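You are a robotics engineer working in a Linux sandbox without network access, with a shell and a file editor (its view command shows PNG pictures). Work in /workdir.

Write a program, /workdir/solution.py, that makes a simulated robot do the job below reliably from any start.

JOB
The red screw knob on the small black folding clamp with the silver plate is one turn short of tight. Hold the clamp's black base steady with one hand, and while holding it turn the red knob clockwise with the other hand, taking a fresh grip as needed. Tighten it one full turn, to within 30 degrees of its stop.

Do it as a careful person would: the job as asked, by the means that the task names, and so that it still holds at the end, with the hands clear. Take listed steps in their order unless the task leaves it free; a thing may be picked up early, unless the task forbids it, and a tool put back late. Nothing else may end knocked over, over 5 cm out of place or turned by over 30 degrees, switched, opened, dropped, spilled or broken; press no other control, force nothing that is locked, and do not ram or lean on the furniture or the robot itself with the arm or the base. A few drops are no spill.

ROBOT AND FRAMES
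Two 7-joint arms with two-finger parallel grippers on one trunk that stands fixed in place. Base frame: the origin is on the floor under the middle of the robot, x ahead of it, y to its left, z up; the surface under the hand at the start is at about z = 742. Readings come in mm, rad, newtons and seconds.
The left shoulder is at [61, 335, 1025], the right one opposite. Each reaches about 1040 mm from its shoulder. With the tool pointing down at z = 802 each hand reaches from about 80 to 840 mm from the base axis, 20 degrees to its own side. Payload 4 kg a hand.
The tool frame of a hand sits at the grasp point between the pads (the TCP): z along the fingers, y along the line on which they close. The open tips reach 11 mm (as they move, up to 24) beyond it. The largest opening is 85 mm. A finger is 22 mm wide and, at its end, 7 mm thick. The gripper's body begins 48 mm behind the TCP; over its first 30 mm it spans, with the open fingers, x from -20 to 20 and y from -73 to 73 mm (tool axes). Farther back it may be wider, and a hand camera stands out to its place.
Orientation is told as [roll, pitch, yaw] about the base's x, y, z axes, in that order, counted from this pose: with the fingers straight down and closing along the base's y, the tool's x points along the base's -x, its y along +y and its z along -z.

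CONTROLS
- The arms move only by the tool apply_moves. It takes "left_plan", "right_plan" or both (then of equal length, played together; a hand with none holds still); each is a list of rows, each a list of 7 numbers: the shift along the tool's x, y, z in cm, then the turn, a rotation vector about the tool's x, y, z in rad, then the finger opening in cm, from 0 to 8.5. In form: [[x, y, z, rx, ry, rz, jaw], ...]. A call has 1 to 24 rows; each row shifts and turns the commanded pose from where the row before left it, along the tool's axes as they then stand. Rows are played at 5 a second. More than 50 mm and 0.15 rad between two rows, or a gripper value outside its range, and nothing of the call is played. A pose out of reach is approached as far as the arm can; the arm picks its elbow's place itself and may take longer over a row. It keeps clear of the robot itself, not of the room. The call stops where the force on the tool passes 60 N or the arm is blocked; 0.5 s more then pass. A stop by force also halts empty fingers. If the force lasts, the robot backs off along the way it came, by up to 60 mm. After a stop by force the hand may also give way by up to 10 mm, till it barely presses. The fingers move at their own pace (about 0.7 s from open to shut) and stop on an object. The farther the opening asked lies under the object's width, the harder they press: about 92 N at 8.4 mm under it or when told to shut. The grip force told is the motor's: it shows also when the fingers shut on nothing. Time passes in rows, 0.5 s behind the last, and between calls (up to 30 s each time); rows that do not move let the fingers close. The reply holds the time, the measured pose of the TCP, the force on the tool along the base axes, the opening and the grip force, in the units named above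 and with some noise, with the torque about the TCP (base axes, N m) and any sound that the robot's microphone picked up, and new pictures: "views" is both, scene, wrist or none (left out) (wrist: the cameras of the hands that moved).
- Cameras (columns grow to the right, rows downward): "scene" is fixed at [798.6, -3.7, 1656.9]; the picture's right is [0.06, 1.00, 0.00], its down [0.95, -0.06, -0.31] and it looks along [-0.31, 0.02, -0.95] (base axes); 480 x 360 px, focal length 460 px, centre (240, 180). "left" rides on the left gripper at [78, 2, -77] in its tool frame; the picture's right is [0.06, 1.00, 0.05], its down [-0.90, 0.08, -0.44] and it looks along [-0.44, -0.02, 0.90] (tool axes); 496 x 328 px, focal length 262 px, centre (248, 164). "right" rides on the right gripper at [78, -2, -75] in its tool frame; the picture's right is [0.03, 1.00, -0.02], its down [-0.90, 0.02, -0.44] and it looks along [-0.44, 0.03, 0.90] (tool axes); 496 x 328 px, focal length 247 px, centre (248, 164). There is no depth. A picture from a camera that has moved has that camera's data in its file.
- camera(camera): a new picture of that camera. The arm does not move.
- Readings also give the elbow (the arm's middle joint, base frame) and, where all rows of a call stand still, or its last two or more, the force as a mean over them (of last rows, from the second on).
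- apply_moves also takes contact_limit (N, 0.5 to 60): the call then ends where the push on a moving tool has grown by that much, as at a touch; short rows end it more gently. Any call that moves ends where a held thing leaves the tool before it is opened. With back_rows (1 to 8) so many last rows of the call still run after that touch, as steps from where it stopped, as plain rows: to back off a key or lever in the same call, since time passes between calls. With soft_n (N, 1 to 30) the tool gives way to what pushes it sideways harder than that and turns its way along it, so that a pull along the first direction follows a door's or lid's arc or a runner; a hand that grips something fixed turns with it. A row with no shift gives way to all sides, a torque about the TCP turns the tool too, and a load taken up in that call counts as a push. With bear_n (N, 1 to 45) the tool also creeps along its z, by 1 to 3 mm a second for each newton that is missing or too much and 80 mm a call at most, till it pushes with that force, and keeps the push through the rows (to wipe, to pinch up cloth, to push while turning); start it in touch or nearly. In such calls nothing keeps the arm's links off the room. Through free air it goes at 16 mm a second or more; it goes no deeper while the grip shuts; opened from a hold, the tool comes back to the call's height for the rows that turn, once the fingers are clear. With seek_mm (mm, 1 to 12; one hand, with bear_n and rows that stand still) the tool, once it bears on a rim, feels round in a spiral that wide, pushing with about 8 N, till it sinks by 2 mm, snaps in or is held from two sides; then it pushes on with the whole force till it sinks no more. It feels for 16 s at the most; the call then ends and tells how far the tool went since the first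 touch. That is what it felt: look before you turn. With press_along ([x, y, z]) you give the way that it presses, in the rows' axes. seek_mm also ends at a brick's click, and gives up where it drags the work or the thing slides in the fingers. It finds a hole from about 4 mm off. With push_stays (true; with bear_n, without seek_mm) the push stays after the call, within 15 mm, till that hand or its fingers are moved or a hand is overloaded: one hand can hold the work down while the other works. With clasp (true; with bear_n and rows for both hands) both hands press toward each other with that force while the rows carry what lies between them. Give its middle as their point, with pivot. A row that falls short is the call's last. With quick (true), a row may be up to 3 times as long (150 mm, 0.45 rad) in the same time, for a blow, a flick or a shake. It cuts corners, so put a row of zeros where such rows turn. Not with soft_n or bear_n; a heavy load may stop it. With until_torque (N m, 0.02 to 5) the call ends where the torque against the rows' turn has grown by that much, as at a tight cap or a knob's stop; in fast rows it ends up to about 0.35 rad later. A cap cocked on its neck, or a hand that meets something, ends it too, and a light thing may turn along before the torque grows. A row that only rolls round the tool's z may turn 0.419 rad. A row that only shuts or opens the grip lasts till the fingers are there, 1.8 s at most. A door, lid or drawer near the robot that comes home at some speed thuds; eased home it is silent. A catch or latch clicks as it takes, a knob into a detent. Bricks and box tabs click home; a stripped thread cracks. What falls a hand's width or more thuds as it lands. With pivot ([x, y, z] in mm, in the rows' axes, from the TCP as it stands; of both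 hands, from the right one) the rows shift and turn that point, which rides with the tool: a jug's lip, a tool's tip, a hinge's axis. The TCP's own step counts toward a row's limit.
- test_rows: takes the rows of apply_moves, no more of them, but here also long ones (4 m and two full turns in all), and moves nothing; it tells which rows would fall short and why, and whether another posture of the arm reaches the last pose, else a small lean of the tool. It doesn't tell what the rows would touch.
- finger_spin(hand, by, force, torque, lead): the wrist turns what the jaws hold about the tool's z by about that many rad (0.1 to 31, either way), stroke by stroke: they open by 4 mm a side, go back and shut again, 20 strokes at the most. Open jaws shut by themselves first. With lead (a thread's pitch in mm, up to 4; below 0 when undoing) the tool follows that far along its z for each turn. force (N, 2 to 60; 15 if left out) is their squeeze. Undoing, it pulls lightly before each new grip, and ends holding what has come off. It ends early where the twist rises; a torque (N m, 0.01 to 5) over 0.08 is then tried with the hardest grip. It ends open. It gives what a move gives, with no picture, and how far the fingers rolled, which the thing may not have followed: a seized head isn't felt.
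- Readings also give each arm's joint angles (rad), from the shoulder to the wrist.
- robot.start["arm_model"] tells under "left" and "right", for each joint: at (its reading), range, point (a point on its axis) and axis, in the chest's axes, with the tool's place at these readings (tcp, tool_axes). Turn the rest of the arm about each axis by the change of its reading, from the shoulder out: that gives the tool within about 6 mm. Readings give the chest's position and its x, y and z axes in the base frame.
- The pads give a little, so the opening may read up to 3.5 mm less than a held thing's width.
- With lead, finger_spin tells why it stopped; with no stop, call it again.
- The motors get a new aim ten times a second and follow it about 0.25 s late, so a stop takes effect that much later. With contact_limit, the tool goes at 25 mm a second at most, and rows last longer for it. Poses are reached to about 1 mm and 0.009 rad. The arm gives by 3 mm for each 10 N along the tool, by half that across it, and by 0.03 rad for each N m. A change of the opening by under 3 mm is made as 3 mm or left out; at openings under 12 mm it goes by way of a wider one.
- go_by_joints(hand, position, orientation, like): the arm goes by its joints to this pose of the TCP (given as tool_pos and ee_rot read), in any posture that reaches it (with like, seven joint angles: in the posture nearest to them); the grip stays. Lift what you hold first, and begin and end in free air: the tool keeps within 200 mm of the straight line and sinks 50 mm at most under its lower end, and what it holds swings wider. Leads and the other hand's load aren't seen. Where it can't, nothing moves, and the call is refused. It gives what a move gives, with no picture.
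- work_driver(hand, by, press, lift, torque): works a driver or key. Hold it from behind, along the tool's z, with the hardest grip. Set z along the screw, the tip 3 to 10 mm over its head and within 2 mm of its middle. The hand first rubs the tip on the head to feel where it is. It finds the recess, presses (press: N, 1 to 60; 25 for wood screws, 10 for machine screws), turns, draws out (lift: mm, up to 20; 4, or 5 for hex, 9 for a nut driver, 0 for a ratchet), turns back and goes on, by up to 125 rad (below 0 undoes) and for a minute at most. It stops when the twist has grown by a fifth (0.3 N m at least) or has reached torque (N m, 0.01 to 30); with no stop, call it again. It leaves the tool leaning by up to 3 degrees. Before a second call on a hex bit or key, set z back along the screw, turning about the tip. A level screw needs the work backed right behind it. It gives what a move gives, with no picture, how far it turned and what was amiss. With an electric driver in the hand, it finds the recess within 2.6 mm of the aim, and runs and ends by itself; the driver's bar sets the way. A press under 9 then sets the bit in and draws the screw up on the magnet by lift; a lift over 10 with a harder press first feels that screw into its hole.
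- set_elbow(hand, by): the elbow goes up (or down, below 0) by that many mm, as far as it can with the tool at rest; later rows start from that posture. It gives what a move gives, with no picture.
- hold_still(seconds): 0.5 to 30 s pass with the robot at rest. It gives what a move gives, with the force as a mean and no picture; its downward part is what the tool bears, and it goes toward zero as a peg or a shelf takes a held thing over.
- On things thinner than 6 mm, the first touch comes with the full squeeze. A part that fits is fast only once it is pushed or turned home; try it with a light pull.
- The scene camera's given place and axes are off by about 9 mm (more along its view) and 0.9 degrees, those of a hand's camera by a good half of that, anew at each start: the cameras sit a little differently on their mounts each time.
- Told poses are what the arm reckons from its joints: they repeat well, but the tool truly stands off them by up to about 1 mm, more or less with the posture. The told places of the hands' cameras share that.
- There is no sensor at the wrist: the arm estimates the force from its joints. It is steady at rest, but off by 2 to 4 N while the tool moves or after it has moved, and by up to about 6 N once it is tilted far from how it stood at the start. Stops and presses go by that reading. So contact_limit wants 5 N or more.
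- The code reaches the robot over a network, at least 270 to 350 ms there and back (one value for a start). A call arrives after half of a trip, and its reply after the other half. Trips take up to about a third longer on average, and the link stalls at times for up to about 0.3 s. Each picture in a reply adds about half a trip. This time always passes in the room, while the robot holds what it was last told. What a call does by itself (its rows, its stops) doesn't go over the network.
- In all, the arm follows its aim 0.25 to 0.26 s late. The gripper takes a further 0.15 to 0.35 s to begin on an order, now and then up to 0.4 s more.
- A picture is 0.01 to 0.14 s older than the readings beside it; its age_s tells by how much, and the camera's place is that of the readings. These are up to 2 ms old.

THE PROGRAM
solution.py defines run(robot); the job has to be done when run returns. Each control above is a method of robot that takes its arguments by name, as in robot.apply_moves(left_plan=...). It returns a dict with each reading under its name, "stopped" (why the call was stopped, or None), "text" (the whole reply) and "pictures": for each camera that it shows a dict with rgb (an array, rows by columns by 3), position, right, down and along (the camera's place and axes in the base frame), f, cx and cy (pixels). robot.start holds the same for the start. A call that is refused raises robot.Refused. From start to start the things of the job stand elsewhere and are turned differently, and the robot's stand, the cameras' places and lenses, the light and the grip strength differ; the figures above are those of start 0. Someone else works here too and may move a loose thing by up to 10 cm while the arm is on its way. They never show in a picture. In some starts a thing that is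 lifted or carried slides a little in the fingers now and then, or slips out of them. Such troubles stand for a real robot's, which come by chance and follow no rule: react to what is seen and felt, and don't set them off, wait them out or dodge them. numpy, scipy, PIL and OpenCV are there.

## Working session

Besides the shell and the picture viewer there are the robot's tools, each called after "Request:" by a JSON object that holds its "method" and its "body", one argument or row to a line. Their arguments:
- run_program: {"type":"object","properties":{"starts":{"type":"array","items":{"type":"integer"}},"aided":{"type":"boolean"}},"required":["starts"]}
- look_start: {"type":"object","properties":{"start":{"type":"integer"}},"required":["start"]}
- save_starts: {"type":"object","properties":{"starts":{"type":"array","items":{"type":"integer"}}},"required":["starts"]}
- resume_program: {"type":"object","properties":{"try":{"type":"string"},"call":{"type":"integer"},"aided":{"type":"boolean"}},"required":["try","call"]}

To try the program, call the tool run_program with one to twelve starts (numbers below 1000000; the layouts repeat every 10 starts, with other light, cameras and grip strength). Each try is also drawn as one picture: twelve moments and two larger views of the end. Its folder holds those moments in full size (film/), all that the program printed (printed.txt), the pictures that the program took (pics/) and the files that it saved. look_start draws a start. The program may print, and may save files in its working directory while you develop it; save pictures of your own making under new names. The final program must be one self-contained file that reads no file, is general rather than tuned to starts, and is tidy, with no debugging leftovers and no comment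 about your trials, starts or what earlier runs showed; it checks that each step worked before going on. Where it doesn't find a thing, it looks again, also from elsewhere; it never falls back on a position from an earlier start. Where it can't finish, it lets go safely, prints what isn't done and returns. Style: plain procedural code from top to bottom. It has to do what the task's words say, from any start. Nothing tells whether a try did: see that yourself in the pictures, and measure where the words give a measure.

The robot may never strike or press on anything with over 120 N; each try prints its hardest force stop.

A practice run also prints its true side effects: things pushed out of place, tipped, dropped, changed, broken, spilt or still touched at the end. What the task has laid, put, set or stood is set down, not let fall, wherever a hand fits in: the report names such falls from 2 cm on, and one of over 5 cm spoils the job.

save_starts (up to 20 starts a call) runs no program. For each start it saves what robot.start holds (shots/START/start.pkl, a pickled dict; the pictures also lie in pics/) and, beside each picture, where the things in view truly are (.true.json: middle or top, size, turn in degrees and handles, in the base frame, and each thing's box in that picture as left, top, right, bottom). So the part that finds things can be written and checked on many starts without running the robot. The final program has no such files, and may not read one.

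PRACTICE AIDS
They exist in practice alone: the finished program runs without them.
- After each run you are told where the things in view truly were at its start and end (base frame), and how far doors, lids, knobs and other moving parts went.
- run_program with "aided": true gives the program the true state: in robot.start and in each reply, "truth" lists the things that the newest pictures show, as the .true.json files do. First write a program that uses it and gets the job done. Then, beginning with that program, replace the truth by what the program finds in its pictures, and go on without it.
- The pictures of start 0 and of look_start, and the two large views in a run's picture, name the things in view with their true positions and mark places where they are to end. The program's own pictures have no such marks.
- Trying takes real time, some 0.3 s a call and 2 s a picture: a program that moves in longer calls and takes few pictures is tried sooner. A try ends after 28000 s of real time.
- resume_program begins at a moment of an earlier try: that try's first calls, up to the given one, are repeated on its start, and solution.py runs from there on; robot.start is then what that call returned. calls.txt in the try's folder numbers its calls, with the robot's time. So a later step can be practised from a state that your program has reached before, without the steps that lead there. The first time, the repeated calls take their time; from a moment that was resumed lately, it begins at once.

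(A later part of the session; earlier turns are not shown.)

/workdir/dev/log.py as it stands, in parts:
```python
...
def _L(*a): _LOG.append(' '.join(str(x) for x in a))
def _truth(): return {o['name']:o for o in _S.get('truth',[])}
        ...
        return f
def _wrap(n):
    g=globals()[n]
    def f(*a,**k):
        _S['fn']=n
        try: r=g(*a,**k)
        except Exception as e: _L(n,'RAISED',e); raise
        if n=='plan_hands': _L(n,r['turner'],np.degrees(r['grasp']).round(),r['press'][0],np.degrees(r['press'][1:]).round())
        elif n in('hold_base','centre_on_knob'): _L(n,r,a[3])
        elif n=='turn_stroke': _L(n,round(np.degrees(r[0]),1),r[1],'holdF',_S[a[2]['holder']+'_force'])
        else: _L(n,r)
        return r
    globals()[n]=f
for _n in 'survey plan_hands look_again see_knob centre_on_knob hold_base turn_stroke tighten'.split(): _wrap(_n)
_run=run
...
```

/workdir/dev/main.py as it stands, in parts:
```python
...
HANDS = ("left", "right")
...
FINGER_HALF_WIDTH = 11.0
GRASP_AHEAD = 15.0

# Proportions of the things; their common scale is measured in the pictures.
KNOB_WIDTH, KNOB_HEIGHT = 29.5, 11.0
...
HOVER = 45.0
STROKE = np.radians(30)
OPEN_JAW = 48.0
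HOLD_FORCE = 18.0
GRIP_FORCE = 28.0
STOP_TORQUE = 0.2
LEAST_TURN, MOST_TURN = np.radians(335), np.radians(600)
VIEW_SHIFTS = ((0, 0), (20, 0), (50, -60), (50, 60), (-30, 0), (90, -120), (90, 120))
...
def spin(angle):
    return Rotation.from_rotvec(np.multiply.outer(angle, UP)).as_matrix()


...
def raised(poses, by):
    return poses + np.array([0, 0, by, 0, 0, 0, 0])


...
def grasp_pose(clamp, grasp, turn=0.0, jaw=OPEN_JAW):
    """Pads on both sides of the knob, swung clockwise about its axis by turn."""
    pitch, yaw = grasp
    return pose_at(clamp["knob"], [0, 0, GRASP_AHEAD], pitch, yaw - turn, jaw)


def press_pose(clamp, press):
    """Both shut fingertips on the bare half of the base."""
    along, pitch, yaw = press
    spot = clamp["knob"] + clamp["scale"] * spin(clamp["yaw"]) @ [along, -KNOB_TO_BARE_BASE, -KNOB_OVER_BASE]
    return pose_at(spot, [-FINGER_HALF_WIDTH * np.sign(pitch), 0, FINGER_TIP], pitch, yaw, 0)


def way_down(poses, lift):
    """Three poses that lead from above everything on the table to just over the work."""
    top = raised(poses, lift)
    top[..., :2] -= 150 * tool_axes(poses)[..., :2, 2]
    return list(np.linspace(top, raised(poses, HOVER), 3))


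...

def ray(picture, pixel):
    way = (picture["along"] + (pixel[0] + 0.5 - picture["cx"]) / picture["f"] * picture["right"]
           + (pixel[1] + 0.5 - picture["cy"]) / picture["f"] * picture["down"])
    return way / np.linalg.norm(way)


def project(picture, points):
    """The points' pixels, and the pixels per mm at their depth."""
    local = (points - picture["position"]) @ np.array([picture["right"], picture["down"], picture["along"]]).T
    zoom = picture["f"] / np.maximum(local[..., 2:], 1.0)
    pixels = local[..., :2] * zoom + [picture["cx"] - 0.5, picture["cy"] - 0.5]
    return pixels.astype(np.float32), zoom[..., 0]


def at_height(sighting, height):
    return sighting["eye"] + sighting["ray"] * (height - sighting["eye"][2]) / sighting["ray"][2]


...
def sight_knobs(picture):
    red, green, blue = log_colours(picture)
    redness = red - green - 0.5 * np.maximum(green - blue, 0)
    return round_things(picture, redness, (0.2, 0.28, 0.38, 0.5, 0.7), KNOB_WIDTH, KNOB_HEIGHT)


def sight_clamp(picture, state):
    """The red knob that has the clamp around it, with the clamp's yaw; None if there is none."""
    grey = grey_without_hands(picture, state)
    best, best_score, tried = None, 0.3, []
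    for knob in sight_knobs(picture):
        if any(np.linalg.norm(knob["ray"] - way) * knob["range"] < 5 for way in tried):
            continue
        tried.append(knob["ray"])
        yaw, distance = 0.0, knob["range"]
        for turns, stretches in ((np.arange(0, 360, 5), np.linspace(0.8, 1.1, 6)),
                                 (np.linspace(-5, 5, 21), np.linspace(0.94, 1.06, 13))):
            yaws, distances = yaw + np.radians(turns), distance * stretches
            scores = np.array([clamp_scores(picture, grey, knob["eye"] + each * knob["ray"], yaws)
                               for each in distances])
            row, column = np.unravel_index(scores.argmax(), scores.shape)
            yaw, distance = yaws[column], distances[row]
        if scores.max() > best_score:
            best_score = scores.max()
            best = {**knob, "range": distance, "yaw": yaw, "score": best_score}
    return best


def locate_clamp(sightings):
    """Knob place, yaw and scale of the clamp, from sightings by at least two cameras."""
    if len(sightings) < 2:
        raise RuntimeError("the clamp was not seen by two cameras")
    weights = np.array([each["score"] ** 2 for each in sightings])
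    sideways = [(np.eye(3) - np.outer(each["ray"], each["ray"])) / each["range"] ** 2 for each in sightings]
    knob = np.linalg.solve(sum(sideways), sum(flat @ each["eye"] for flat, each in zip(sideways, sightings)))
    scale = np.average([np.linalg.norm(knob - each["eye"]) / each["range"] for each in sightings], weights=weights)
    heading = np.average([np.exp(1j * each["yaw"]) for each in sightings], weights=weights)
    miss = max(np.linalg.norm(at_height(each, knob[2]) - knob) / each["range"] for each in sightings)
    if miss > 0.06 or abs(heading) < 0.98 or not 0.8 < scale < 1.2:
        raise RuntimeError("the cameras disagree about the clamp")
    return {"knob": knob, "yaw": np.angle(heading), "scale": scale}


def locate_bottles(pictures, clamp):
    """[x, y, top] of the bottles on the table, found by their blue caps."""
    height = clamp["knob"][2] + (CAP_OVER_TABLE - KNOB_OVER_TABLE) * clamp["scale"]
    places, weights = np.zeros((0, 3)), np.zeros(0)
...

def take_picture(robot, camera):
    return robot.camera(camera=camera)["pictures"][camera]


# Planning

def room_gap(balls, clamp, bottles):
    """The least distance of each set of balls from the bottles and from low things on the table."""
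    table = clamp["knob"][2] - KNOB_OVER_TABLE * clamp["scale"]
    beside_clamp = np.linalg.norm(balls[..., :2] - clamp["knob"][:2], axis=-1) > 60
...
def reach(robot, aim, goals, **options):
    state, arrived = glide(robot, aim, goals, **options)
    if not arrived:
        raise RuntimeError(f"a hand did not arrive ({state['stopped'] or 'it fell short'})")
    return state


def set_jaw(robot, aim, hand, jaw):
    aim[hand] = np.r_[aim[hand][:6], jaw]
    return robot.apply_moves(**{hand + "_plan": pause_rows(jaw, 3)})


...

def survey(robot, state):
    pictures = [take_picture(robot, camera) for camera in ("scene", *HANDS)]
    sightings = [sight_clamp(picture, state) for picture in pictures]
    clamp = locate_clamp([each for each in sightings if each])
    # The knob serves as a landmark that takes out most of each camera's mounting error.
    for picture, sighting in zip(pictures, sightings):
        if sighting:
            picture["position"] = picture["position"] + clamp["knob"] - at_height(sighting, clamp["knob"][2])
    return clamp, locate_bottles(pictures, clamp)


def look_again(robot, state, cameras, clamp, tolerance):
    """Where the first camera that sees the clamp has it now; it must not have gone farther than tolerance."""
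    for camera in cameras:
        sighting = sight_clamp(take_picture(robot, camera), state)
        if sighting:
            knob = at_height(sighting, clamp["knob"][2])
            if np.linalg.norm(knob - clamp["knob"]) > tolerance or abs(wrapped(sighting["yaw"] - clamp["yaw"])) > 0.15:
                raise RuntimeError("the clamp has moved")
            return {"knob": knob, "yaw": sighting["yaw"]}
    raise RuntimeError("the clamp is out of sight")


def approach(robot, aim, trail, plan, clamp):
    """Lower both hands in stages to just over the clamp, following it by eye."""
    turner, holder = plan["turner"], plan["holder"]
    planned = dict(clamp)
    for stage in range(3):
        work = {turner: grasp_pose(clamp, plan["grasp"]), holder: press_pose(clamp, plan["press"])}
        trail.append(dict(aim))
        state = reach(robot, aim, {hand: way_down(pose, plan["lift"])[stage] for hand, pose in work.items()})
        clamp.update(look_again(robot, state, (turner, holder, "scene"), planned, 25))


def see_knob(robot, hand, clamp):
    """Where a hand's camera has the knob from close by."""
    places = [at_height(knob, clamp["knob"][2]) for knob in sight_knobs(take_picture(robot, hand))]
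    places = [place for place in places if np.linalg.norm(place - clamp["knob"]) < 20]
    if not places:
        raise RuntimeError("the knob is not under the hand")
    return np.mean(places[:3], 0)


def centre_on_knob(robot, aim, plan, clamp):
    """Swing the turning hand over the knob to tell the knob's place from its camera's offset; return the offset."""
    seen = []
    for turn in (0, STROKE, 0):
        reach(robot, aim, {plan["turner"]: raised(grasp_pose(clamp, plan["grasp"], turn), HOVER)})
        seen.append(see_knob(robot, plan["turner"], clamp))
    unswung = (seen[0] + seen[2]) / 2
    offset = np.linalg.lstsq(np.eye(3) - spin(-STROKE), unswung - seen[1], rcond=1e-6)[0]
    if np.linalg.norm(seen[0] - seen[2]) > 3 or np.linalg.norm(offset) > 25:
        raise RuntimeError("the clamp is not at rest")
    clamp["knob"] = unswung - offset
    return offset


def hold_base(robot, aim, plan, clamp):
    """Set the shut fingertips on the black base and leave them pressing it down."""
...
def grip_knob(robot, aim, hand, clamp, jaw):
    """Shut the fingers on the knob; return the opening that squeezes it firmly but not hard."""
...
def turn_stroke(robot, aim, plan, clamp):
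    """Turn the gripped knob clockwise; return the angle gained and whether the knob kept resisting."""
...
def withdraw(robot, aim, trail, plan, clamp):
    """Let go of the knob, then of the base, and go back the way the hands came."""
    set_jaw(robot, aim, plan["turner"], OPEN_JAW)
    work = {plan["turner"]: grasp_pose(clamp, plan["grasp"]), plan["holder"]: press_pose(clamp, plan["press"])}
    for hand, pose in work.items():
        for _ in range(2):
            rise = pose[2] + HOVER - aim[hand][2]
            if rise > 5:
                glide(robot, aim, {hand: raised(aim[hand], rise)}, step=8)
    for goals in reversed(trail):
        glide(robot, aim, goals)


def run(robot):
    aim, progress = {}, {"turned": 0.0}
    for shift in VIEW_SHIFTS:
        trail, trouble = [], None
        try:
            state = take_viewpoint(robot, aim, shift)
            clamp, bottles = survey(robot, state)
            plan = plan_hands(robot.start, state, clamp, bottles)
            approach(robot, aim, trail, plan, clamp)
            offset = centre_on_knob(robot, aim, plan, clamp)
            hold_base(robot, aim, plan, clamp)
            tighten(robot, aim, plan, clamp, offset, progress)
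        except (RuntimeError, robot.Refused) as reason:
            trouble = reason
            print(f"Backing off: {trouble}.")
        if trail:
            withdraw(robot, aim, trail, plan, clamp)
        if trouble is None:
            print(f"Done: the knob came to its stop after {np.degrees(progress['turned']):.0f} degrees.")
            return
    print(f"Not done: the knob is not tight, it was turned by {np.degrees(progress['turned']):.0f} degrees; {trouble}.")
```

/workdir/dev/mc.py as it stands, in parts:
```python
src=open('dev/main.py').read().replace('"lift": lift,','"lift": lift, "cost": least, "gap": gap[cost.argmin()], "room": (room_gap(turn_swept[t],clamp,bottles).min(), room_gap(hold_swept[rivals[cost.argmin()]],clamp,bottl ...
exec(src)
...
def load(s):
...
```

```bash
cd /workdir && python - <<'EOF'
s=open('dev/main.py').read()
def rep(a,b):
    global s
    assert s.count(a)==1,(s.count(a),a)
    s=s.replace(a,b)
def repfn(name,new):
    global s
    i=s.index('def '+name+'(');j=s.find('\n\n\n',i)
    if j<0: j=len(s.rstrip('\n'))
    s=s[:i]+new.strip('\n')+s[j:] if new else s[:i]+s[j+3:]

rep('''GRASP_AHEAD = 15.0
''','''GRASP_AHEAD = 15.0
MOUNT_ERROR = {"scene": (9.0, 0.016), "left": (5.0, 0.009), "right": (5.0, 0.009)}
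''')
rep('HOLD_FORCE = 18.0','HOLD_FORCE = 24.0')
rep('LEAST_TURN, MOST_TURN = np.radians(335), np.radians(600)','NEARLY_A_TURN = np.radians(345)')
rep('''            best = {**knob, "range": distance, "yaw": yaw, "score": best_score}
    return best''','''            best = {**knob, "range": distance, "yaw": yaw, "score": best_score, "picture": picture}
    return best''')
rep('''def project(picture, points):
    """The points' pixels, and the pixels per mm at their depth."""
    local = (points - picture["position"]) @ np.array([picture["right"], picture["down"], picture["along"]]).T
''','''def project(picture, points):
    """The points' pixels, and the pixels per mm at their depth."""
    local = (points - picture["position"]) @ camera_axes(picture).T
''')
rep('''def ray(picture, pixel):''','''def take_picture(robot, camera):
    return {**robot.camera(camera=camera)["pictures"][camera], "camera": camera}


def camera_axes(picture):
    return np.array([picture["right"], picture["down"], picture["along"]])


def ray(picture, pixel):''')
rep('''def take_picture(robot, camera):
    return robot.camera(camera=camera)["pictures"][camera]


''','')
repfn('locate_clamp','''
def locate_clamp(sightings):
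    """Knob place, yaw and scale of the clamp, fitted together with a small shift and tilt of each camera."""
    rows, values = [np.eye(22)[4:]], [np.zeros(18)]
    for each in sightings:
        line, axes = each["ray"] * each["range"], camera_axes(each["picture"])
        mounts = [np.hstack([axes.T * shift, np.cross(axes, line).T * tilt]) * (camera == each["picture"]["camera"])
                  for camera, (shift, tilt) in MOUNT_ERROR.items()]
        trust = (np.eye(3) - 0.8 * np.outer(each["ray"], each["ray"])) / (0.5 + 0.002 * each["range"])
        rows.append(trust @ np.hstack([np.eye(3), -line[:, None], *mounts]))
        values.append(trust @ each["eye"])
    fit, misfit = np.linalg.lstsq(np.vstack(rows), np.concatenate(values), rcond=None)[:2]
    heading = np.average([np.exp(1j * each["yaw"]) for each in sightings],
                         weights=[each["score"] ** 4 for each in sightings])
    if misfit.sum() > 30 + 3 * len(sightings) or abs(heading) < 0.98 or not 0.8 < fit[3] < 1.2:
        raise RuntimeError("the pictures disagree about where the clamp is")
    return {"knob": fit[:3], "yaw": np.angle(heading), "scale": fit[3], "sightings": sightings}
''')
repfn('survey','''
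def survey(robot, state):
    pictures = [take_picture(robot, camera) for camera in MOUNT_ERROR]
    sightings = list(filter(None, [sight_clamp(picture, state) for picture in pictures]))
    if len(sightings) < 2:
        raise RuntimeError("the clamp was not seen by two cameras")
    clamp = locate_clamp(sightings)
    # The knob serves as a landmark that takes out most of each camera's mounting error.
    for each in sightings:
        each["picture"]["position"] = each["eye"] + clamp["knob"] - at_height(each, clamp["knob"][2])
    return clamp, locate_bottles(pictures, clamp)
''')
repfn('look_again','')
repfn('approach','''
def approach(robot, aim, trail, plan, clamp):
    """Lower both hands in stages to just over the clamp, looking at it anew at each stage."""
    for stage in range(3):
        trail.append(dict(aim))
        state = reach(robot, aim, {hand: way_down(pose, plan["lift"])[stage]
                                   for hand, pose in work_poses(plan, clamp).items()})
        sightings = list(filter(None, [sight_clamp(take_picture(robot, hand), state) for hand in HANDS]))
        if not sightings:
            raise RuntimeError("the clamp is out of sight")
        clamp.update(locate_clamp(clamp["sightings"] + sightings))
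''')
rep('''def way_down(poses, lift):''','''def work_poses(plan, clamp):
    return {plan["turner"]: grasp_pose(clamp, plan["grasp"]), plan["holder"]: press_pose(clamp, plan["press"])}


def way_down(poses, lift):''')
repfn('see_knob','''
def see_knob(robot, hand, clamp):
    """Where a hand's camera has the knob from close by."""
    places = [at_height(knob, clamp["knob"][2]) for knob in sight_knobs(take_picture(robot, hand))
              if np.linalg.norm(knob["eye"] + knob["ray"] * knob["range"] * clamp["scale"] - clamp["knob"]) < 40]
    if not places:
        raise RuntimeError("the knob is not under the hand")
    return np.mean(places[:3], 0)
''')
repfn('centre_on_knob','''
def centre_on_knob(robot, aim, plan, clamp, height):
    """Find the knob's axis by swinging the turning hand over it: the camera's offset swings along, the knob stays."""
    seen = []
    for turn in (0, STROKE, 0):
        reach(robot, aim, {plan["turner"]: raised(grasp_pose(clamp, plan["grasp"], turn), height)}, step=8)
        seen.append(see_knob(robot, plan["turner"], clamp))
    unswung = (seen[0] + seen[2]) / 2
    knob = unswung - np.linalg.lstsq(np.eye(3) - spin(-STROKE), unswung - seen[1], rcond=1e-6)[0]
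    if np.linalg.norm(seen[0] - seen[2]) > 3 or np.linalg.norm(knob - clamp["knob"]) > 12:
        raise RuntimeError("the clamp has moved")
    clamp["knob"] = knob
''')
repfn('tighten','''
def tighten(robot, aim, plan, clamp, progress):
    """Turn the knob grip by grip until it has come to its stop; an early stop has to be felt three times."""
    turner, holder = plan["turner"], plan["holder"]
    jaw = KNOB_WIDTH * clamp["scale"] - 3.5
    seen = []
    for _ in range(20):
        reach(robot, aim, {turner: grasp_pose(clamp, plan["grasp"])}, step=5, contact_limit=12)
        seen.append(see_knob(robot, turner, clamp))
        if np.linalg.norm(seen[-1] - seen[0]) > 6:
            raise RuntimeError("the clamp has slid under the holding hand")
        state, jaw = grip_knob(robot, aim, turner, clamp, jaw)
        if state[holder + "_force"][2] < HOLD_FORCE / 2:
            raise RuntimeError("the hold on the base was lost")
        gained, resists = turn_stroke(robot, aim, plan, clamp)
        set_jaw(robot, aim, turner, OPEN_JAW)
        progress["turned"] += gained
        progress["stops"] = progress["stops"] + 1 if resists else 0
        if progress["stops"] >= (1 if progress["turned"] > NEARLY_A_TURN else 3):
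            return
    raise RuntimeError("the knob did not come to its stop")
''')
rep('''    work = {plan["turner"]: grasp_pose(clamp, plan["grasp"]), plan["holder"]: press_pose(clamp, plan["press"])}
    for hand, pose in work.items():
''','''    for hand, pose in work_poses(plan, clamp).items():
''')
rep('{"turned": 0.0}','{"turned": 0.0, "stops": 0}')
rep('''            offset = centre_on_knob(robot, aim, plan, clamp)
            hold_base(robot, aim, plan, clamp)
            tighten(robot, aim, plan, clamp, offset, progress)
''','''            centre_on_knob(robot, aim, plan, clamp, HOVER)
            hold_base(robot, aim, plan, clamp)
            centre_on_knob(robot, aim, plan, clamp, HOVER / 2)
            tighten(robot, aim, plan, clamp, progress)
''')
open('dev/main.py','w').write(s)

l=open('dev/log.py').read()
l=l.replace("""        elif n in('hold_base','centre_on_knob'): _L(n,r,a[3])""","""        elif n in('hold_base','centre_on_knob'): _L(n,_c(a[3]))
        elif n=='locate_clamp': _L(n,_c(r),[(e['picture']['camera'][0],round(float(e['score']),2)) for e in r['sightings']][-3:],'misfit',_S.get('misfit'))
        elif n=='survey': _L(n,'bottles',r[1],_truth().get('water bottle cap',{}).get('centre'))""")
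l=l.replace("survey plan_hands look_again","survey plan_hands locate_clamp")
l=l.replace("except Exception as e: _L(n,'RAISED',e); raise","except Exception as e: _L(n,'RAISED',e,_S.get('misfit')); raise")
l=l.replace("def _wrap(n):","""def _c(c):
    T=_truth();k=T.get('folding clamp screw',{}).get('handles')
    return f"{c['knob']} yaw {np.degrees(c['yaw']):.1f} scale {c['scale']:.3f}"+(f" ERR {(c['knob']-k[0]).round(1)}" if k else '')
_ls=np.linalg.lstsq
def _lstsq(A,b,rcond=None):
    r=_ls(A,b,rcond=rcond)
    if A.shape[1]==22: _S['misfit']=r[1].sum().round(1)
    return r
np.linalg.lstsq=_lstsq
def _wrap(n):""")
open('dev/log.py','w').write(l)
EOF
cat dev/main.py dev/log.py > solution.py && python -c "import solution" && awk 'length>120' dev/main.py
```

```text
(no output)
```

Request:
{"method": "run_program", "body": {
  "starts": [46,48,50,56,57,66],
  "aided": true
}}

```text
start 46: the program ran to its end; ended at 76 s after 50 calls; force stops 0; side effects: none; picture: runs/011_start46/film.png
truly, at the start (base frame, mm): folding clamp middle [723.0, -91.0, 721.0], turned 113.0 degrees; folding clamp screw middle [704.0, -99.0, 738.0], turned to 720.0 degrees (shut 0.0, open 1080.0); water bottle cap middle [559.0, -140.0, 846.0], turned 47.0 degrees; water bottle middle [559.0, -140.0, 778.0], turned 47.0 degrees; pin vice middle [672.0, -253.0, 711.0], turned -25.0 degrees; pliers middle [696.0, -343.0, 714.0], turned -7.0 degrees; micro drill chuck middle [709.0, -218.0, 718.0], turned to -0.0 degrees (shut 0.0, open 360.0); sanding stick middle [685.0, -426.0, 709.0], turned -7.0 degrees; folding clamp plate middle [705.0, -99.0, 721.0], slid to 1.9 (shut 0.0, open 3.0); pencil middle [736.0, 98.0, 713.0], turned -44.0 degrees
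truly, at the end (base frame, mm): folding clamp middle [657.0, -142.0, 721.0], turned 110.0 degrees; folding clamp screw middle [638.0, -149.0, 738.0], turned to 720.0 degrees (shut 0.0, open 1080.0); water bottle cap middle [559.0, -140.0, 846.0], turned 47.0 degrees; water bottle middle [559.0, -140.0, 778.0], turned 47.0 degrees; folding clamp plate middle [639.0, -149.0, 721.0], slid to 1.9 (shut 0.0, open 3.0); micro drill chuck middle [709.0, -218.0, 718.0], turned to -0.0 degrees (shut 0.0, open 360.0); pin vice middle [672.0, -253.0, 711.0], turned -25.0 degrees; skylight deckhouse middle [789.0, 296.0, 723.0], turned -100.0 degrees; cordless micro drill middle [764.0, -220.0, 718.0], turned -92.0 degrees; pencil middle [736.0, 98.0, 713.0], turned -44.0 degrees; glue bottle cap middle [877.0, 11.0, 774.0], turned -111.0 degrees; pliers middle [696.0, -343.0, 714.0], turned -7.0 degrees
truly, parts that move: folding clamp screw turns from 0 (shut) to 1080 (open) degrees: 720 at the start, 720 to 720 on the way, 720 at the end; micro drill chuck turns from 0 (shut) to 360 (open) degrees: -0 at the start, -0 to -0 on the way, -0 at the end; folding clamp plate slides from 0 (shut) to 3 (open) mm: 1.9 at the start, 1.9 to 1.9 on the way, 1.9 at the end; curved tweezers leg turns from 0 (shut) to 3 (open) degrees: -0 at the start, -0 to -0 on the way, -0 at the end; micro drill switch slides from 0 (shut) to 13 (open) mm: -0 at the start, -0 to -0 on the way, -0 at the end
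Backing off: the pictures disagree about where the clamp is.
Backing off: there is no safe way for both hands to reach the clamp.
Backing off: there is no safe way for both hands to reach the clamp.
Backing off: there is no safe way for both hands to reach the clamp.
Backing off: there is no safe way for both hands to reach the clamp.
Backing off: there is no safe way for both hands to reach the clamp.
Backing off: there is no safe way for both hands to reach the clamp.
Not done: the knob is not tight, it was turned by 0 degrees; there is no safe way for both hands to reach the clamp.

start 48: the program ran to its end; ended at 207 s after 110 calls; force stops 0; side effects: none; picture: runs/011_start48/film.png
truly, at the start (base frame, mm): folding clamp middle [694.0, -39.0, 816.0], turned -48.0 degrees; folding clamp screw middle [712.0, -24.0, 835.0], turned to 720.0 degrees (shut 0.0, open 1080.0); water bottle cap middle [581.0, 169.0, 961.0], turned 109.0 degrees; water bottle middle [581.0, 169.0, 883.0], turned 109.0 degrees
truly, at the end (base frame, mm): folding clamp middle [694.0, -39.0, 816.0], turned -47.0 degrees; folding clamp screw middle [711.0, -23.0, 835.0], turned to 1077.9 degrees (shut 0.0, open 1080.0); water bottle cap middle [581.0, 169.0, 961.0], turned 109.0 degrees; water bottle middle [581.0, 169.0, 883.0], turned 109.0 degrees; micro drill chuck middle [719.0, -209.0, 812.0], turned to -0.0 degrees (shut 0.0, open 360.0)
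truly, parts that move: folding clamp screw turns from 0 (shut) to 1080 (open) degrees: 720 at the start, 719.9 to 1079.5 on the way, 1077.9 at the end; micro drill chuck turns from 0 (shut) to 360 (open) degrees: -0 at the start, -0 to -0 on the way, -0 at the end; micro drill switch slides from 0 (shut) to 15 (open) mm: 0 at the start, 0 to 0 on the way, 0 at the end; folding clamp plate slides from 0 (shut) to 3 (open) mm: 2.1 at the start, 2.1 to 3.1 on the way, 3.1 at the end; curved tweezers leg turns from 0 (shut) to 3 (open) degrees: -0 at the start, -0 to -0 on the way, -0 at the end
Done: the knob came to its stop after 362 degrees.

start 50: the program ran to its end; ended at 213 s after 102 calls; force stops 0; side effects: none; picture: runs/011_start50/film.png
truly, at the start (base frame, mm): folding clamp middle [741.0, -25.0, 756.0], turned 72.0 degrees; folding clamp screw middle [721.0, -18.0, 775.0], turned to 720.0 degrees (shut 0.0, open 1080.0); water bottle cap middle [578.0, 14.0, 891.0], turned 67.0 degrees; water bottle middle [578.0, 14.0, 819.0], turned 67.0 degrees; pliers middle [740.0, -285.0, 749.0], turned -18.0 degrees; micro drill chuck middle [739.0, -159.0, 753.0], turned to 0.0 degrees (shut 0.0, open 360.0); sanding stick middle [704.0, -400.0, 745.0], turned -10.0 degrees; pin vice middle [795.0, -230.0, 746.0], turned -3.0 degrees; sanding stick middle [776.0, -353.0, 745.0], turned -2.0 degrees; folding clamp plate middle [721.0, -19.0, 757.0], slid to 1.9 (shut 0.0, open 3.0); cordless micro drill middle [796.0, -148.0, 753.0], turned -79.0 degrees
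truly, at the end (base frame, mm): folding clamp middle [742.0, -23.0, 756.0], turned 71.0 degrees; folding clamp screw middle [722.0, -16.0, 775.0], turned to 1080.0 degrees (shut 0.0, open 1080.0); water bottle cap middle [578.0, 14.0, 891.0], turned 67.0 degrees; water bottle middle [578.0, 14.0, 819.0], turned 67.0 degrees
truly, parts that move: folding clamp screw turns from 0 (shut) to 1080 (open) degrees: 720 at the start, 720 to 1080 on the way, 1080 at the end; micro drill chuck turns from 0 (shut) to 360 (open) degrees: 0 at the start, 0 to 0 on the way, 0 at the end; folding clamp plate slides from 0 (shut) to 3 (open) mm: 1.9 at the start, 1.9 to 2.9 on the way, 2.9 at the end; curved tweezers leg turns from 0 (shut) to 3 (open) degrees: -0 at the start, -0 to -0 on the way, -0 at the end; micro drill switch slides from 0 (shut) to 14 (open) mm: -0 at the start, -0 to -0 on the way, -0 at the end
Done: the knob came to its stop after 359 degrees.

start 56: the program ran to its end; ended at 216 s after 105 calls; force stops 0; side effects: none; picture: runs/011_start56/film.png
truly, at the start (base frame, mm): folding clamp middle [723.0, -91.0, 721.0], turned 113.0 degrees; folding clamp screw middle [704.0, -99.0, 738.0], turned to 720.0 degrees (shut 0.0, open 1080.0); water bottle cap middle [559.0, -140.0, 846.0], turned 47.0 degrees; water bottle middle [559.0, -140.0, 778.0], turned 47.0 degrees; pliers middle [696.0, -343.0, 714.0], turned -7.0 degrees; pin vice middle [672.0, -253.0, 711.0], turned -25.0 degrees; sanding stick middle [685.0, -426.0, 709.0], turned -7.0 degrees; sanding stick middle [674.0, -470.0, 709.0], turned -3.0 degrees; micro drill chuck middle [709.0, -218.0, 718.0], turned to -0.0 degrees (shut 0.0, open 360.0);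 cordless micro drill middle [764.0, -220.0, 718.0], turned -92.0 degrees
truly, at the end (base frame, mm): folding clamp middle [718.0, -90.0, 721.0], turned 107.0 degrees; folding clamp screw middle [699.0, -96.0, 738.0], turned to 1078.7 degrees (shut 0.0, open 1080.0); water bottle cap middle [559.0, -140.0, 846.0], turned 47.0 degrees; water bottle middle [559.0, -140.0, 778.0], turned 47.0 degrees; pin vice middle [672.0, -253.0, 711.0], turned -25.0 degrees; micro drill chuck middle [709.0, -218.0, 718.0], turned to -0.0 degrees (shut 0.0, open 360.0); pliers middle [696.0, -343.0, 714.0], turned -7.0 degrees; folding clamp plate middle [700.0, -96.0, 720.0], slid to 2.8 (shut 0.0, open 3.0); pencil middle [736.0, 98.0, 713.0], turned -44.0 degrees
truly, parts that move: folding clamp screw turns from 0 (shut) to 1080 (open) degrees: 720 at the start, 719.4 to 1079.9 on the way, 1078.7 at the end; micro drill chuck turns from 0 (shut) to 360 (open) degrees: -0 at the start, -0 to -0 on the way, -0 at the end; folding clamp plate slides from 0 (shut) to 3 (open) mm: 1.9 at the start, 1.9 to 2.8 on the way, 2.8 at the end; curved tweezers leg turns from 0 (shut) to 3 (open) degrees: -0 at the start, -0 to -0 on the way, -0 at the end; micro drill switch slides from 0 (shut) to 13 (open) mm: -0 at the start, -0 to -0 on the way, -0 at the end
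Done: the knob came to its stop after 360 degrees.

start 57: the program ran to its end; ended at 190 s after 104 calls; force stops 0; side effects: none; picture: runs/011_start57/film.png
truly, at the start (base frame, mm): folding clamp middle [728.0, -100.0, 793.0], turned 81.0 degrees; folding clamp screw middle [706.0, -96.0, 813.0], turned to 720.0 degrees (shut 0.0, open 1080.0); water bottle cap middle [583.0, -108.0, 936.0], turned 41.0 degrees; water bottle middle [583.0, -108.0, 859.0], turned 41.0 degrees; pin vice middle [639.0, -307.0, 782.0], turned 38.0 degrees; pliers middle [638.0, -375.0, 786.0], turned 7.0 degrees; micro drill chuck middle [670.0, -244.0, 790.0], turned to -0.0 degrees (shut 0.0, open 360.0); sanding stick middle [675.0, -449.0, 781.0], turned -5.0 degrees; pencil middle [737.0, 125.0, 784.0], turned -43.0 degrees; cordless micro drill middle [728.0, -222.0, 790.0], turned -69.0 degrees; sanding stick middle [643.0, -501.0, 781.0], turned -3.0 degrees; folding clamp plate middle [706.0, -97.0, 793.0], slid to 2.1 (shut 0.0, open 3.0)
truly, at the end (base frame, mm): folding clamp middle [731.0, -99.0, 793.0], turned 78.0 degrees; folding clamp screw middle [709.0, -94.0, 813.0], turned to 1078.4 degrees (shut 0.0, open 1080.0); water bottle cap middle [583.0, -108.0, 936.0], turned 41.0 degrees; water bottle middle [583.0, -108.0, 859.0], turned 41.0 degrees; pin vice middle [639.0, -307.0, 782.0], turned 38.0 degrees; micro drill chuck middle [670.0, -244.0, 790.0], turned to -0.0 degrees (shut 0.0, open 360.0); pliers middle [638.0, -375.0, 786.0], turned 7.0 degrees; micro drill switch middle [722.0, -224.0, 806.0], slid to -0.0 (shut 0.0, open 14.0); cordless micro drill middle [728.0, -222.0, 790.0], turned -69.0 degrees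; pencil middle [737.0, 125.0, 784.0], turned -43.0 degrees; folding clamp plate middle [710.0, -95.0, 792.0], slid to 3.1 (shut 0.0, open 3.0); sanding stick middle [675.0, -449.0, 781.0], turned -5.0 degrees
truly, parts that move: folding clamp screw turns from 0 (shut) to 1080 (open) degrees: 720 at the start, 720 to 1080 on the way, 1078.4 at the end; micro drill chuck turns from 0 (shut) to 360 (open) degrees: -0 at the start, -0 to -0 on the way, -0 at the end; folding clamp plate slides from 0 (shut) to 3 (open) mm: 2.1 at the start, 2.1 to 3.1 on the way, 3.1 at the end; micro drill switch slides from 0 (shut) to 14 (open) mm: -0 at the start, -0 to -0 on the way, -0 at the end; curved tweezers leg turns from 0 (shut) to 3 (open) degrees: -0 at the start, -0 to -0 on the way, -0 at the end
Done: the knob came to its stop after 365 degrees.

start 66: the program ran to its end; ended at 73 s after 50 calls; force stops 0; side effects: none; picture: runs/011_start66/film.png
truly, at the start (base frame, mm): folding clamp middle [723.0, -91.0, 721.0], turned 113.0 degrees; folding clamp screw middle [704.0, -99.0, 738.0], turned to 720.0 degrees (shut 0.0, open 1080.0); water bottle cap middle [559.0, -140.0, 846.0], turned 47.0 degrees; water bottle middle [559.0, -140.0, 778.0], turned 47.0 degrees; pencil middle [736.0, 98.0, 713.0], turned -44.0 degrees; folding clamp plate middle [705.0, -99.0, 721.0], slid to 1.9 (shut 0.0, open 3.0); curved tweezers leg middle [822.0, 141.0, 713.0], turned to -0.0 degrees (shut 0.0, open 3.0); curved tweezers middle [836.0, 146.0, 710.0], turned 21.0 degrees; skylight deckhouse middle [789.0, 296.0, 723.0], turned -100.0 degrees; glue bottle cap middle [877.0, 11.0, 774.0], turned -111.0 degrees
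truly, at the end (base frame, mm): folding clamp middle [664.0, -119.0, 721.0], turned 113.0 degrees; folding clamp screw middle [645.0, -127.0, 738.0], turned to 720.0 degrees (shut 0.0, open 1080.0); water bottle cap middle [559.0, -140.0, 846.0], turned 47.0 degrees; water bottle middle [559.0, -140.0, 778.0], turned 47.0 degrees; folding clamp plate middle [646.0, -127.0, 721.0], slid to 1.9 (shut 0.0, open 3.0); micro drill chuck middle [709.0, -218.0, 718.0], turned to -0.0 degrees (shut 0.0, open 360.0); pin vice middle [672.0, -253.0, 711.0], turned -25.0 degrees; skylight deckhouse middle [789.0, 296.0, 723.0], turned -100.0 degrees
truly, parts that move: folding clamp screw turns from 0 (shut) to 1080 (open) degrees: 720 at the start, 720 to 720 on the way, 720 at the end; folding clamp plate slides from 0 (shut) to 3 (open) mm: 1.9 at the start, 1.9 to 1.9 on the way, 1.9 at the end; curved tweezers leg turns from 0 (shut) to 3 (open) degrees: -0 at the start, -0 to -0 on the way, -0 at the end; micro drill chuck turns from 0 (shut) to 360 (open) degrees: -0 at the start, -0 to -0 on the way, -0 at the end; micro drill switch slides from 0 (shut) to 13 (open) mm: -0 at the start, -0 to -0 on the way, -0 at the end
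Backing off: the pictures disagree about where the clamp is.
Backing off: there is no safe way for both hands to reach the clamp.
Backing off: there is no safe way for both hands to reach the clamp.
Backing off: there is no safe way for both hands to reach the clamp.
Backing off: there is no safe way for both hands to reach the clamp.
Backing off: there is no safe way for both hands to reach the clamp.
Backing off: there is no safe way for both hands to reach the clamp.
Not done: the knob is not tight, it was turned by 0 degrees; there is no safe way for both hands to reach the clamp.
```

View /workdir/runs/011_start46/film.png

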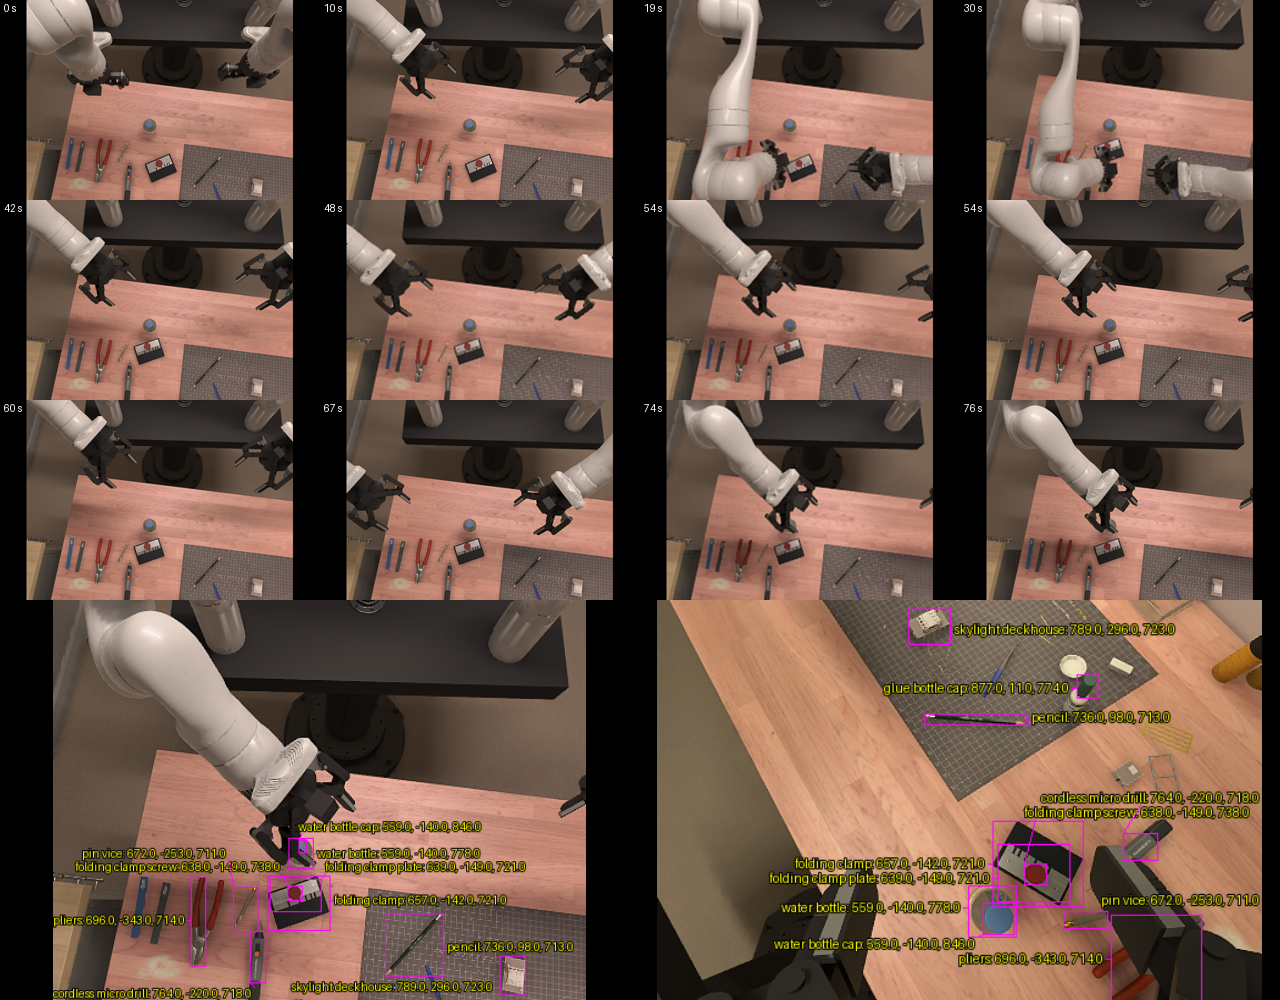

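```bash
cd /workdir && for s in 46 48 50 56 57 66; do echo == $s; grep -E "^(survey|plan_hands|centre_on|locate_clamp|hold_base)" runs/011_start$s/log.txt | cut -c1-170 | head -9; done; python - <<'EOF'
import pickle,numpy as np
np.set_printoptions(suppress=True,precision=2,linewidth=200)
st=pickle.load(open('/workdir/shots/6/start.pkl','rb'))
for h in('left','right'):
    a=st['arm_model'][h]
    for j in range(7): print(h,j,a['at'][j],a['range'][j],a['point'][j],a['axis'][j])
    print(a['tcp'])
print(st['chest position'])
EOF
```

```text
== 46
locate_clamp [ 705.98 -102.56  736.03] yaw 113.7 scale 0.928 ERR [ 2.  -3.6 -4. ] [('s', 0.94), ('l', 0.84), ('r', 0.59)] misfit 2.2
survey bottles [([ 557.99, -144.96,  859.73])] [559.0, -140.0, 846.0]
plan_hands right [ -20. -265.] 42 [45. 90.]
locate_clamp [702.78 -98.97 742.2 ] yaw 113.6 scale 0.919 ERR [-1.2  0.   2.2] [('r', 0.59), ('l', 0.86), ('r', 0.77)] misfit 3.2
locate_clamp [702.51 -99.12 742.66] yaw 113.6 scale 0.917 ERR [-1.5 -0.1  2.7] [('r', 0.77), ('l', 0.87), ('r', 0.76)] misfit 4.0
locate_clamp RAISED the pictures disagree about where the clamp is 1286.2
locate_clamp [ 647.94 -152.32  712.6 ] yaw 110.0 scale 0.927 ERR [  9.9  -3.3 -27.4] [('s', 0.92), ('l', 0.81), ('r', 0.49)] misfit 18.0
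survey bottles [([ 565.21, -143.46,  836.09])] [559.0, -140.0, 846.0]
plan_hands RAISED there is no safe way for both hands to reach the clamp 18.0
== 48
locate_clamp [716.77 -23.54 826.22] yaw -47.4 scale 1.067 ERR [  4.8   0.5 -11.8] [('s', 0.94), ('l', 0.78), ('r', 0.81)] misfit 4.1
survey bottles [([583.24, 170.57, 965.97])] [581.0, 169.0, 961.0]
plan_hands left [-20. 305.] 42 [  45. -110.]
locate_clamp [712.61 -24.46 832.81] yaw -47.4 scale 1.055 ERR [ 0.6 -0.5 -5.2] [('r', 0.81), ('l', 0.91), ('r', 0.8)] misfit 4.9
locate_clamp [712.62 -24.41 832.81] yaw -47.4 scale 1.055 ERR [ 0.6 -0.4 -5.2] [('r', 0.8), ('l', 0.87), ('r', 0.78)] misfit 5.1
locate_clamp [712.09 -23.93 833.88] yaw -47.4 scale 1.052 ERR [ 0.1  0.1 -4.1] [('r', 0.78), ('l', 0.79), ('r', 0.54)] misfit 5.5
centre_on_knob [709.87 -23.6  833.88] yaw -47.4 scale 1.052 ERR [-2.1  0.4 -4.1]
hold_base [709.87 -23.6  838.8 ] yaw -47.4 scale 1.052 ERR [-4.1 -1.6  1.8]
centre_on_knob [711.88 -22.17 838.8 ] yaw -47.4 scale 1.052 ERR [-2.1 -0.2  1.8]
== 50
locate_clamp [721.87 -20.05 772.35] yaw 70.9 scale 0.984 ERR [ 0.9 -2.1 -4.7] [('s', 0.86), ('l', 0.53), ('r', 0.72)] misfit 1.1
survey bottles [([575.92,  13.31, 902.47])] [578.0, 14.0, 891.0]
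plan_hands left [-20. 295.] -42 [  45. -100.]
locate_clamp [720.66 -17.46 778.22] yaw 71.1 scale 0.975 ERR [-0.3  0.5  1.2] [('r', 0.72), ('l', 0.85), ('r', 0.82)] misfit 2.6
locate_clamp [720.54 -17.21 778.7 ] yaw 71.1 scale 0.975 ERR [-0.5  0.8  1.7] [('r', 0.82), ('l', 0.82), ('r', 0.82)] misfit 3.0
locate_clamp [720.67 -17.46 778.46] yaw 71.1 scale 0.975 ERR [-0.3  0.5  1.5] [('r', 0.82), ('l', 0.63), ('r', 0.79)] misfit 3.3
centre_on_knob [721.41 -18.06 778.46] yaw 71.1 scale 0.975 ERR [ 0.4 -0.1  1.5]
hold_base [721.41 -18.06 777.66] yaw 71.1 scale 0.975 ERR [-2.6 -2.1  0.7]
centre_on_knob [723.08 -16.74 777.66] yaw 71.1 scale 0.975 ERR [-0.9 -0.7  0.7]
== 56
locate_clamp [701.09 -95.43 739.52] yaw 113.6 scale 0.924 ERR [-2.9  3.6 -0.5] [('s', 0.84), ('l', 0.82), ('r', 0.61)] misfit 0.5
survey bottles [([ 556.09, -137.56,  862.67])] [559.0, -140.0, 846.0]
plan_hands right [ -20. -265.] 42 [45. 90.]
locate_clamp [703.9  -97.69 739.53] yaw 113.8 scale 0.927 ERR [-0.1  1.3 -0.5] [('r', 0.61), ('l', 0.83), ('r', 0.84)] misfit 3.6
locate_clamp [703.88 -98.09 740.23] yaw 113.8 scale 0.926 ERR [-0.1  0.9  0.2] [('r', 0.84), ('l', 0.83), ('r', 0.8)] misfit 5.5
locate_clamp [703.98 -97.83 740.02] yaw 113.8 scale 0.927 ERR [-0.   1.2  0. ] [('r', 0.8), ('l', 0.76), ('r', 0.69)] misfit 7.3
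centre_on_knob [703.55 -98.61 740.02] yaw 113.8 scale 0.927 ERR [-0.4  0.4  0. ]
hold_base [703.55 -98.61 741.31] yaw 113.8 scale 0.927 ERR [-6.4  3.4  1.3]
centre_on_knob [ 708.36 -100.68  741.31] yaw 113.8 scale 0.927 ERR [-1.6  1.3  1.3]
== 57
locate_clamp [711.   -91.13 810.96] yaw 80.3 scale 1.021 ERR [ 5.   4.9 -4. ] [('s', 0.88), ('l', 0.66), ('r', 0.63)] misfit 3.1
survey bottles [([ 586.03, -102.48,  945.35])] [583.0, -108.0, 936.0]
plan_hands left [ 50. 115.] -42 [  34. -110.]
locate_clamp [709.   -94.55 814.08] yaw 80.9 scale 1.016 ERR [ 3.   1.4 -0.9] [('r', 0.63), ('l', 0.94), ('r', 0.84)] misfit 4.5
locate_clamp [708.75 -95.08 812.32] yaw 81.0 scale 1.017 ERR [ 2.7  0.9 -2.7] [('r', 0.84), ('l', 0.95), ('r', 0.85)] misfit 5.5
locate_clamp [708.44 -94.99 811.54] yaw 81.0 scale 1.019 ERR [ 2.4  1.  -3.5] [('r', 0.85), ('l', 0.94), ('r', 0.65)] misfit 6.2
centre_on_knob [706.26 -95.85 811.54] yaw 81.0 scale 1.019 ERR [ 0.3  0.1 -3.5]
hold_base [706.26 -95.85 815.8 ] yaw 81.0 scale 1.019 ERR [-2.7 -0.9  0.8]
centre_on_knob [709.48 -94.67 815.8 ] yaw 81.0 scale 1.019 ERR [0.5 0.3 0.8]
== 66
locate_clamp [ 698.03 -100.81  746.85] yaw 113.7 scale 0.912 ERR [-6.  -1.8  6.9] [('s', 0.85), ('l', 0.84), ('r', 0.65)] misfit 1.2
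survey bottles [([ 551.75, -141.73,  868.7 ])] [559.0, -140.0, 846.0]
plan_hands right [ -20. -265.] 42 [45. 90.]
locate_clamp [ 703.89 -101.56  741.36] yaw 113.6 scale 0.923 ERR [-0.1 -2.6  1.4] [('r', 0.65), ('l', 0.85), ('r', 0.83)] misfit 2.8
locate_clamp [ 703.88 -101.57  741.74] yaw 113.6 scale 0.922 ERR [-0.1 -2.6  1.7] [('r', 0.83), ('l', 0.85), ('r', 0.78)] misfit 3.3
locate_clamp RAISED the pictures disagree about where the clamp is 1097.1
locate_clamp [ 640.99 -128.3   741.83] yaw 112.6 scale 0.919 ERR [-4.  -1.3  1.8] [('s', 0.84), ('l', 0.81), ('r', 0.87)] misfit 1.2
survey bottles [([ 555.  , -141.73,  864.42])] [559.0, -140.0, 846.0]
plan_hands RAISED there is no safe way for both hands to reach the clamp 1.2
left 0 -0.10542 [-3.05433, 3.05433] [60.0, 330.0, -128.4] [0.0, 0.0, -1.0]
left 1 0.52883 [-2.19911, 2.19911] [59.4, 335.3, 0.0] [-0.1052, 0.9944, 0.0]
left 2 -0.71908 [-3.05433, 3.05433] [164.3, 352.9, 181.6] [0.5018, 0.0531, 0.8634]
left 3 1.38021 [0.03491, 2.53073] [266.8, 358.9, 365.4] [0.4863, 0.8081, -0.3323]
left 4 0.34645 [-3.05433, 3.05433] [429.9, 235.8, 323.9] [0.7975, -0.5659, -0.2092]
left 5 1.35874 [-2.04204, 2.04204] [514.3, 175.7, 301.7] [0.5787, 0.8156, -0.0003]
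left 6 2.52479 [-3.05433, 3.05433] [514.3, 175.4, 134.3] [0.0009, -0.001, -1.0]
[514.5, 175.2, -7.8]
right 0 0.66375 [-3.05433, 3.05433] [60.0, -330.0, -128.4] [0.0, 0.0, 1.0]
right 1 0.53302 [-2.19911, 2.19911] [63.3, -334.2, 0.0] [-0.6161, 0.7877, 0.0]
right 2 1.16431 [-3.05433, 3.05433] [151.4, -273.4, 181.2] [-0.4002, -0.313, -0.8613]
right 3 1.57533 [0.03491, 2.53073] [238.1, -202.4, 359.4] [0.3796, 0.7988, -0.4667]
right 4 -0.49672 [-3.05433, 3.05433] [413.9, -304.7, 313.8] [-0.8323, 0.5151, 0.2048]
right 5 1.36415 [-2.04204, 2.04204] [502.2, -359.1, 292.1] [0.5262, 0.8504, -0.0004]
right 6 -2.58728 [-3.05433, 3.05433] [502.3, -359.1, 124.6] [0.0, 0.0005, 1.0]
[502.3, -359.1, -17.4]
[0.1, 0.0, 1024.8]
```

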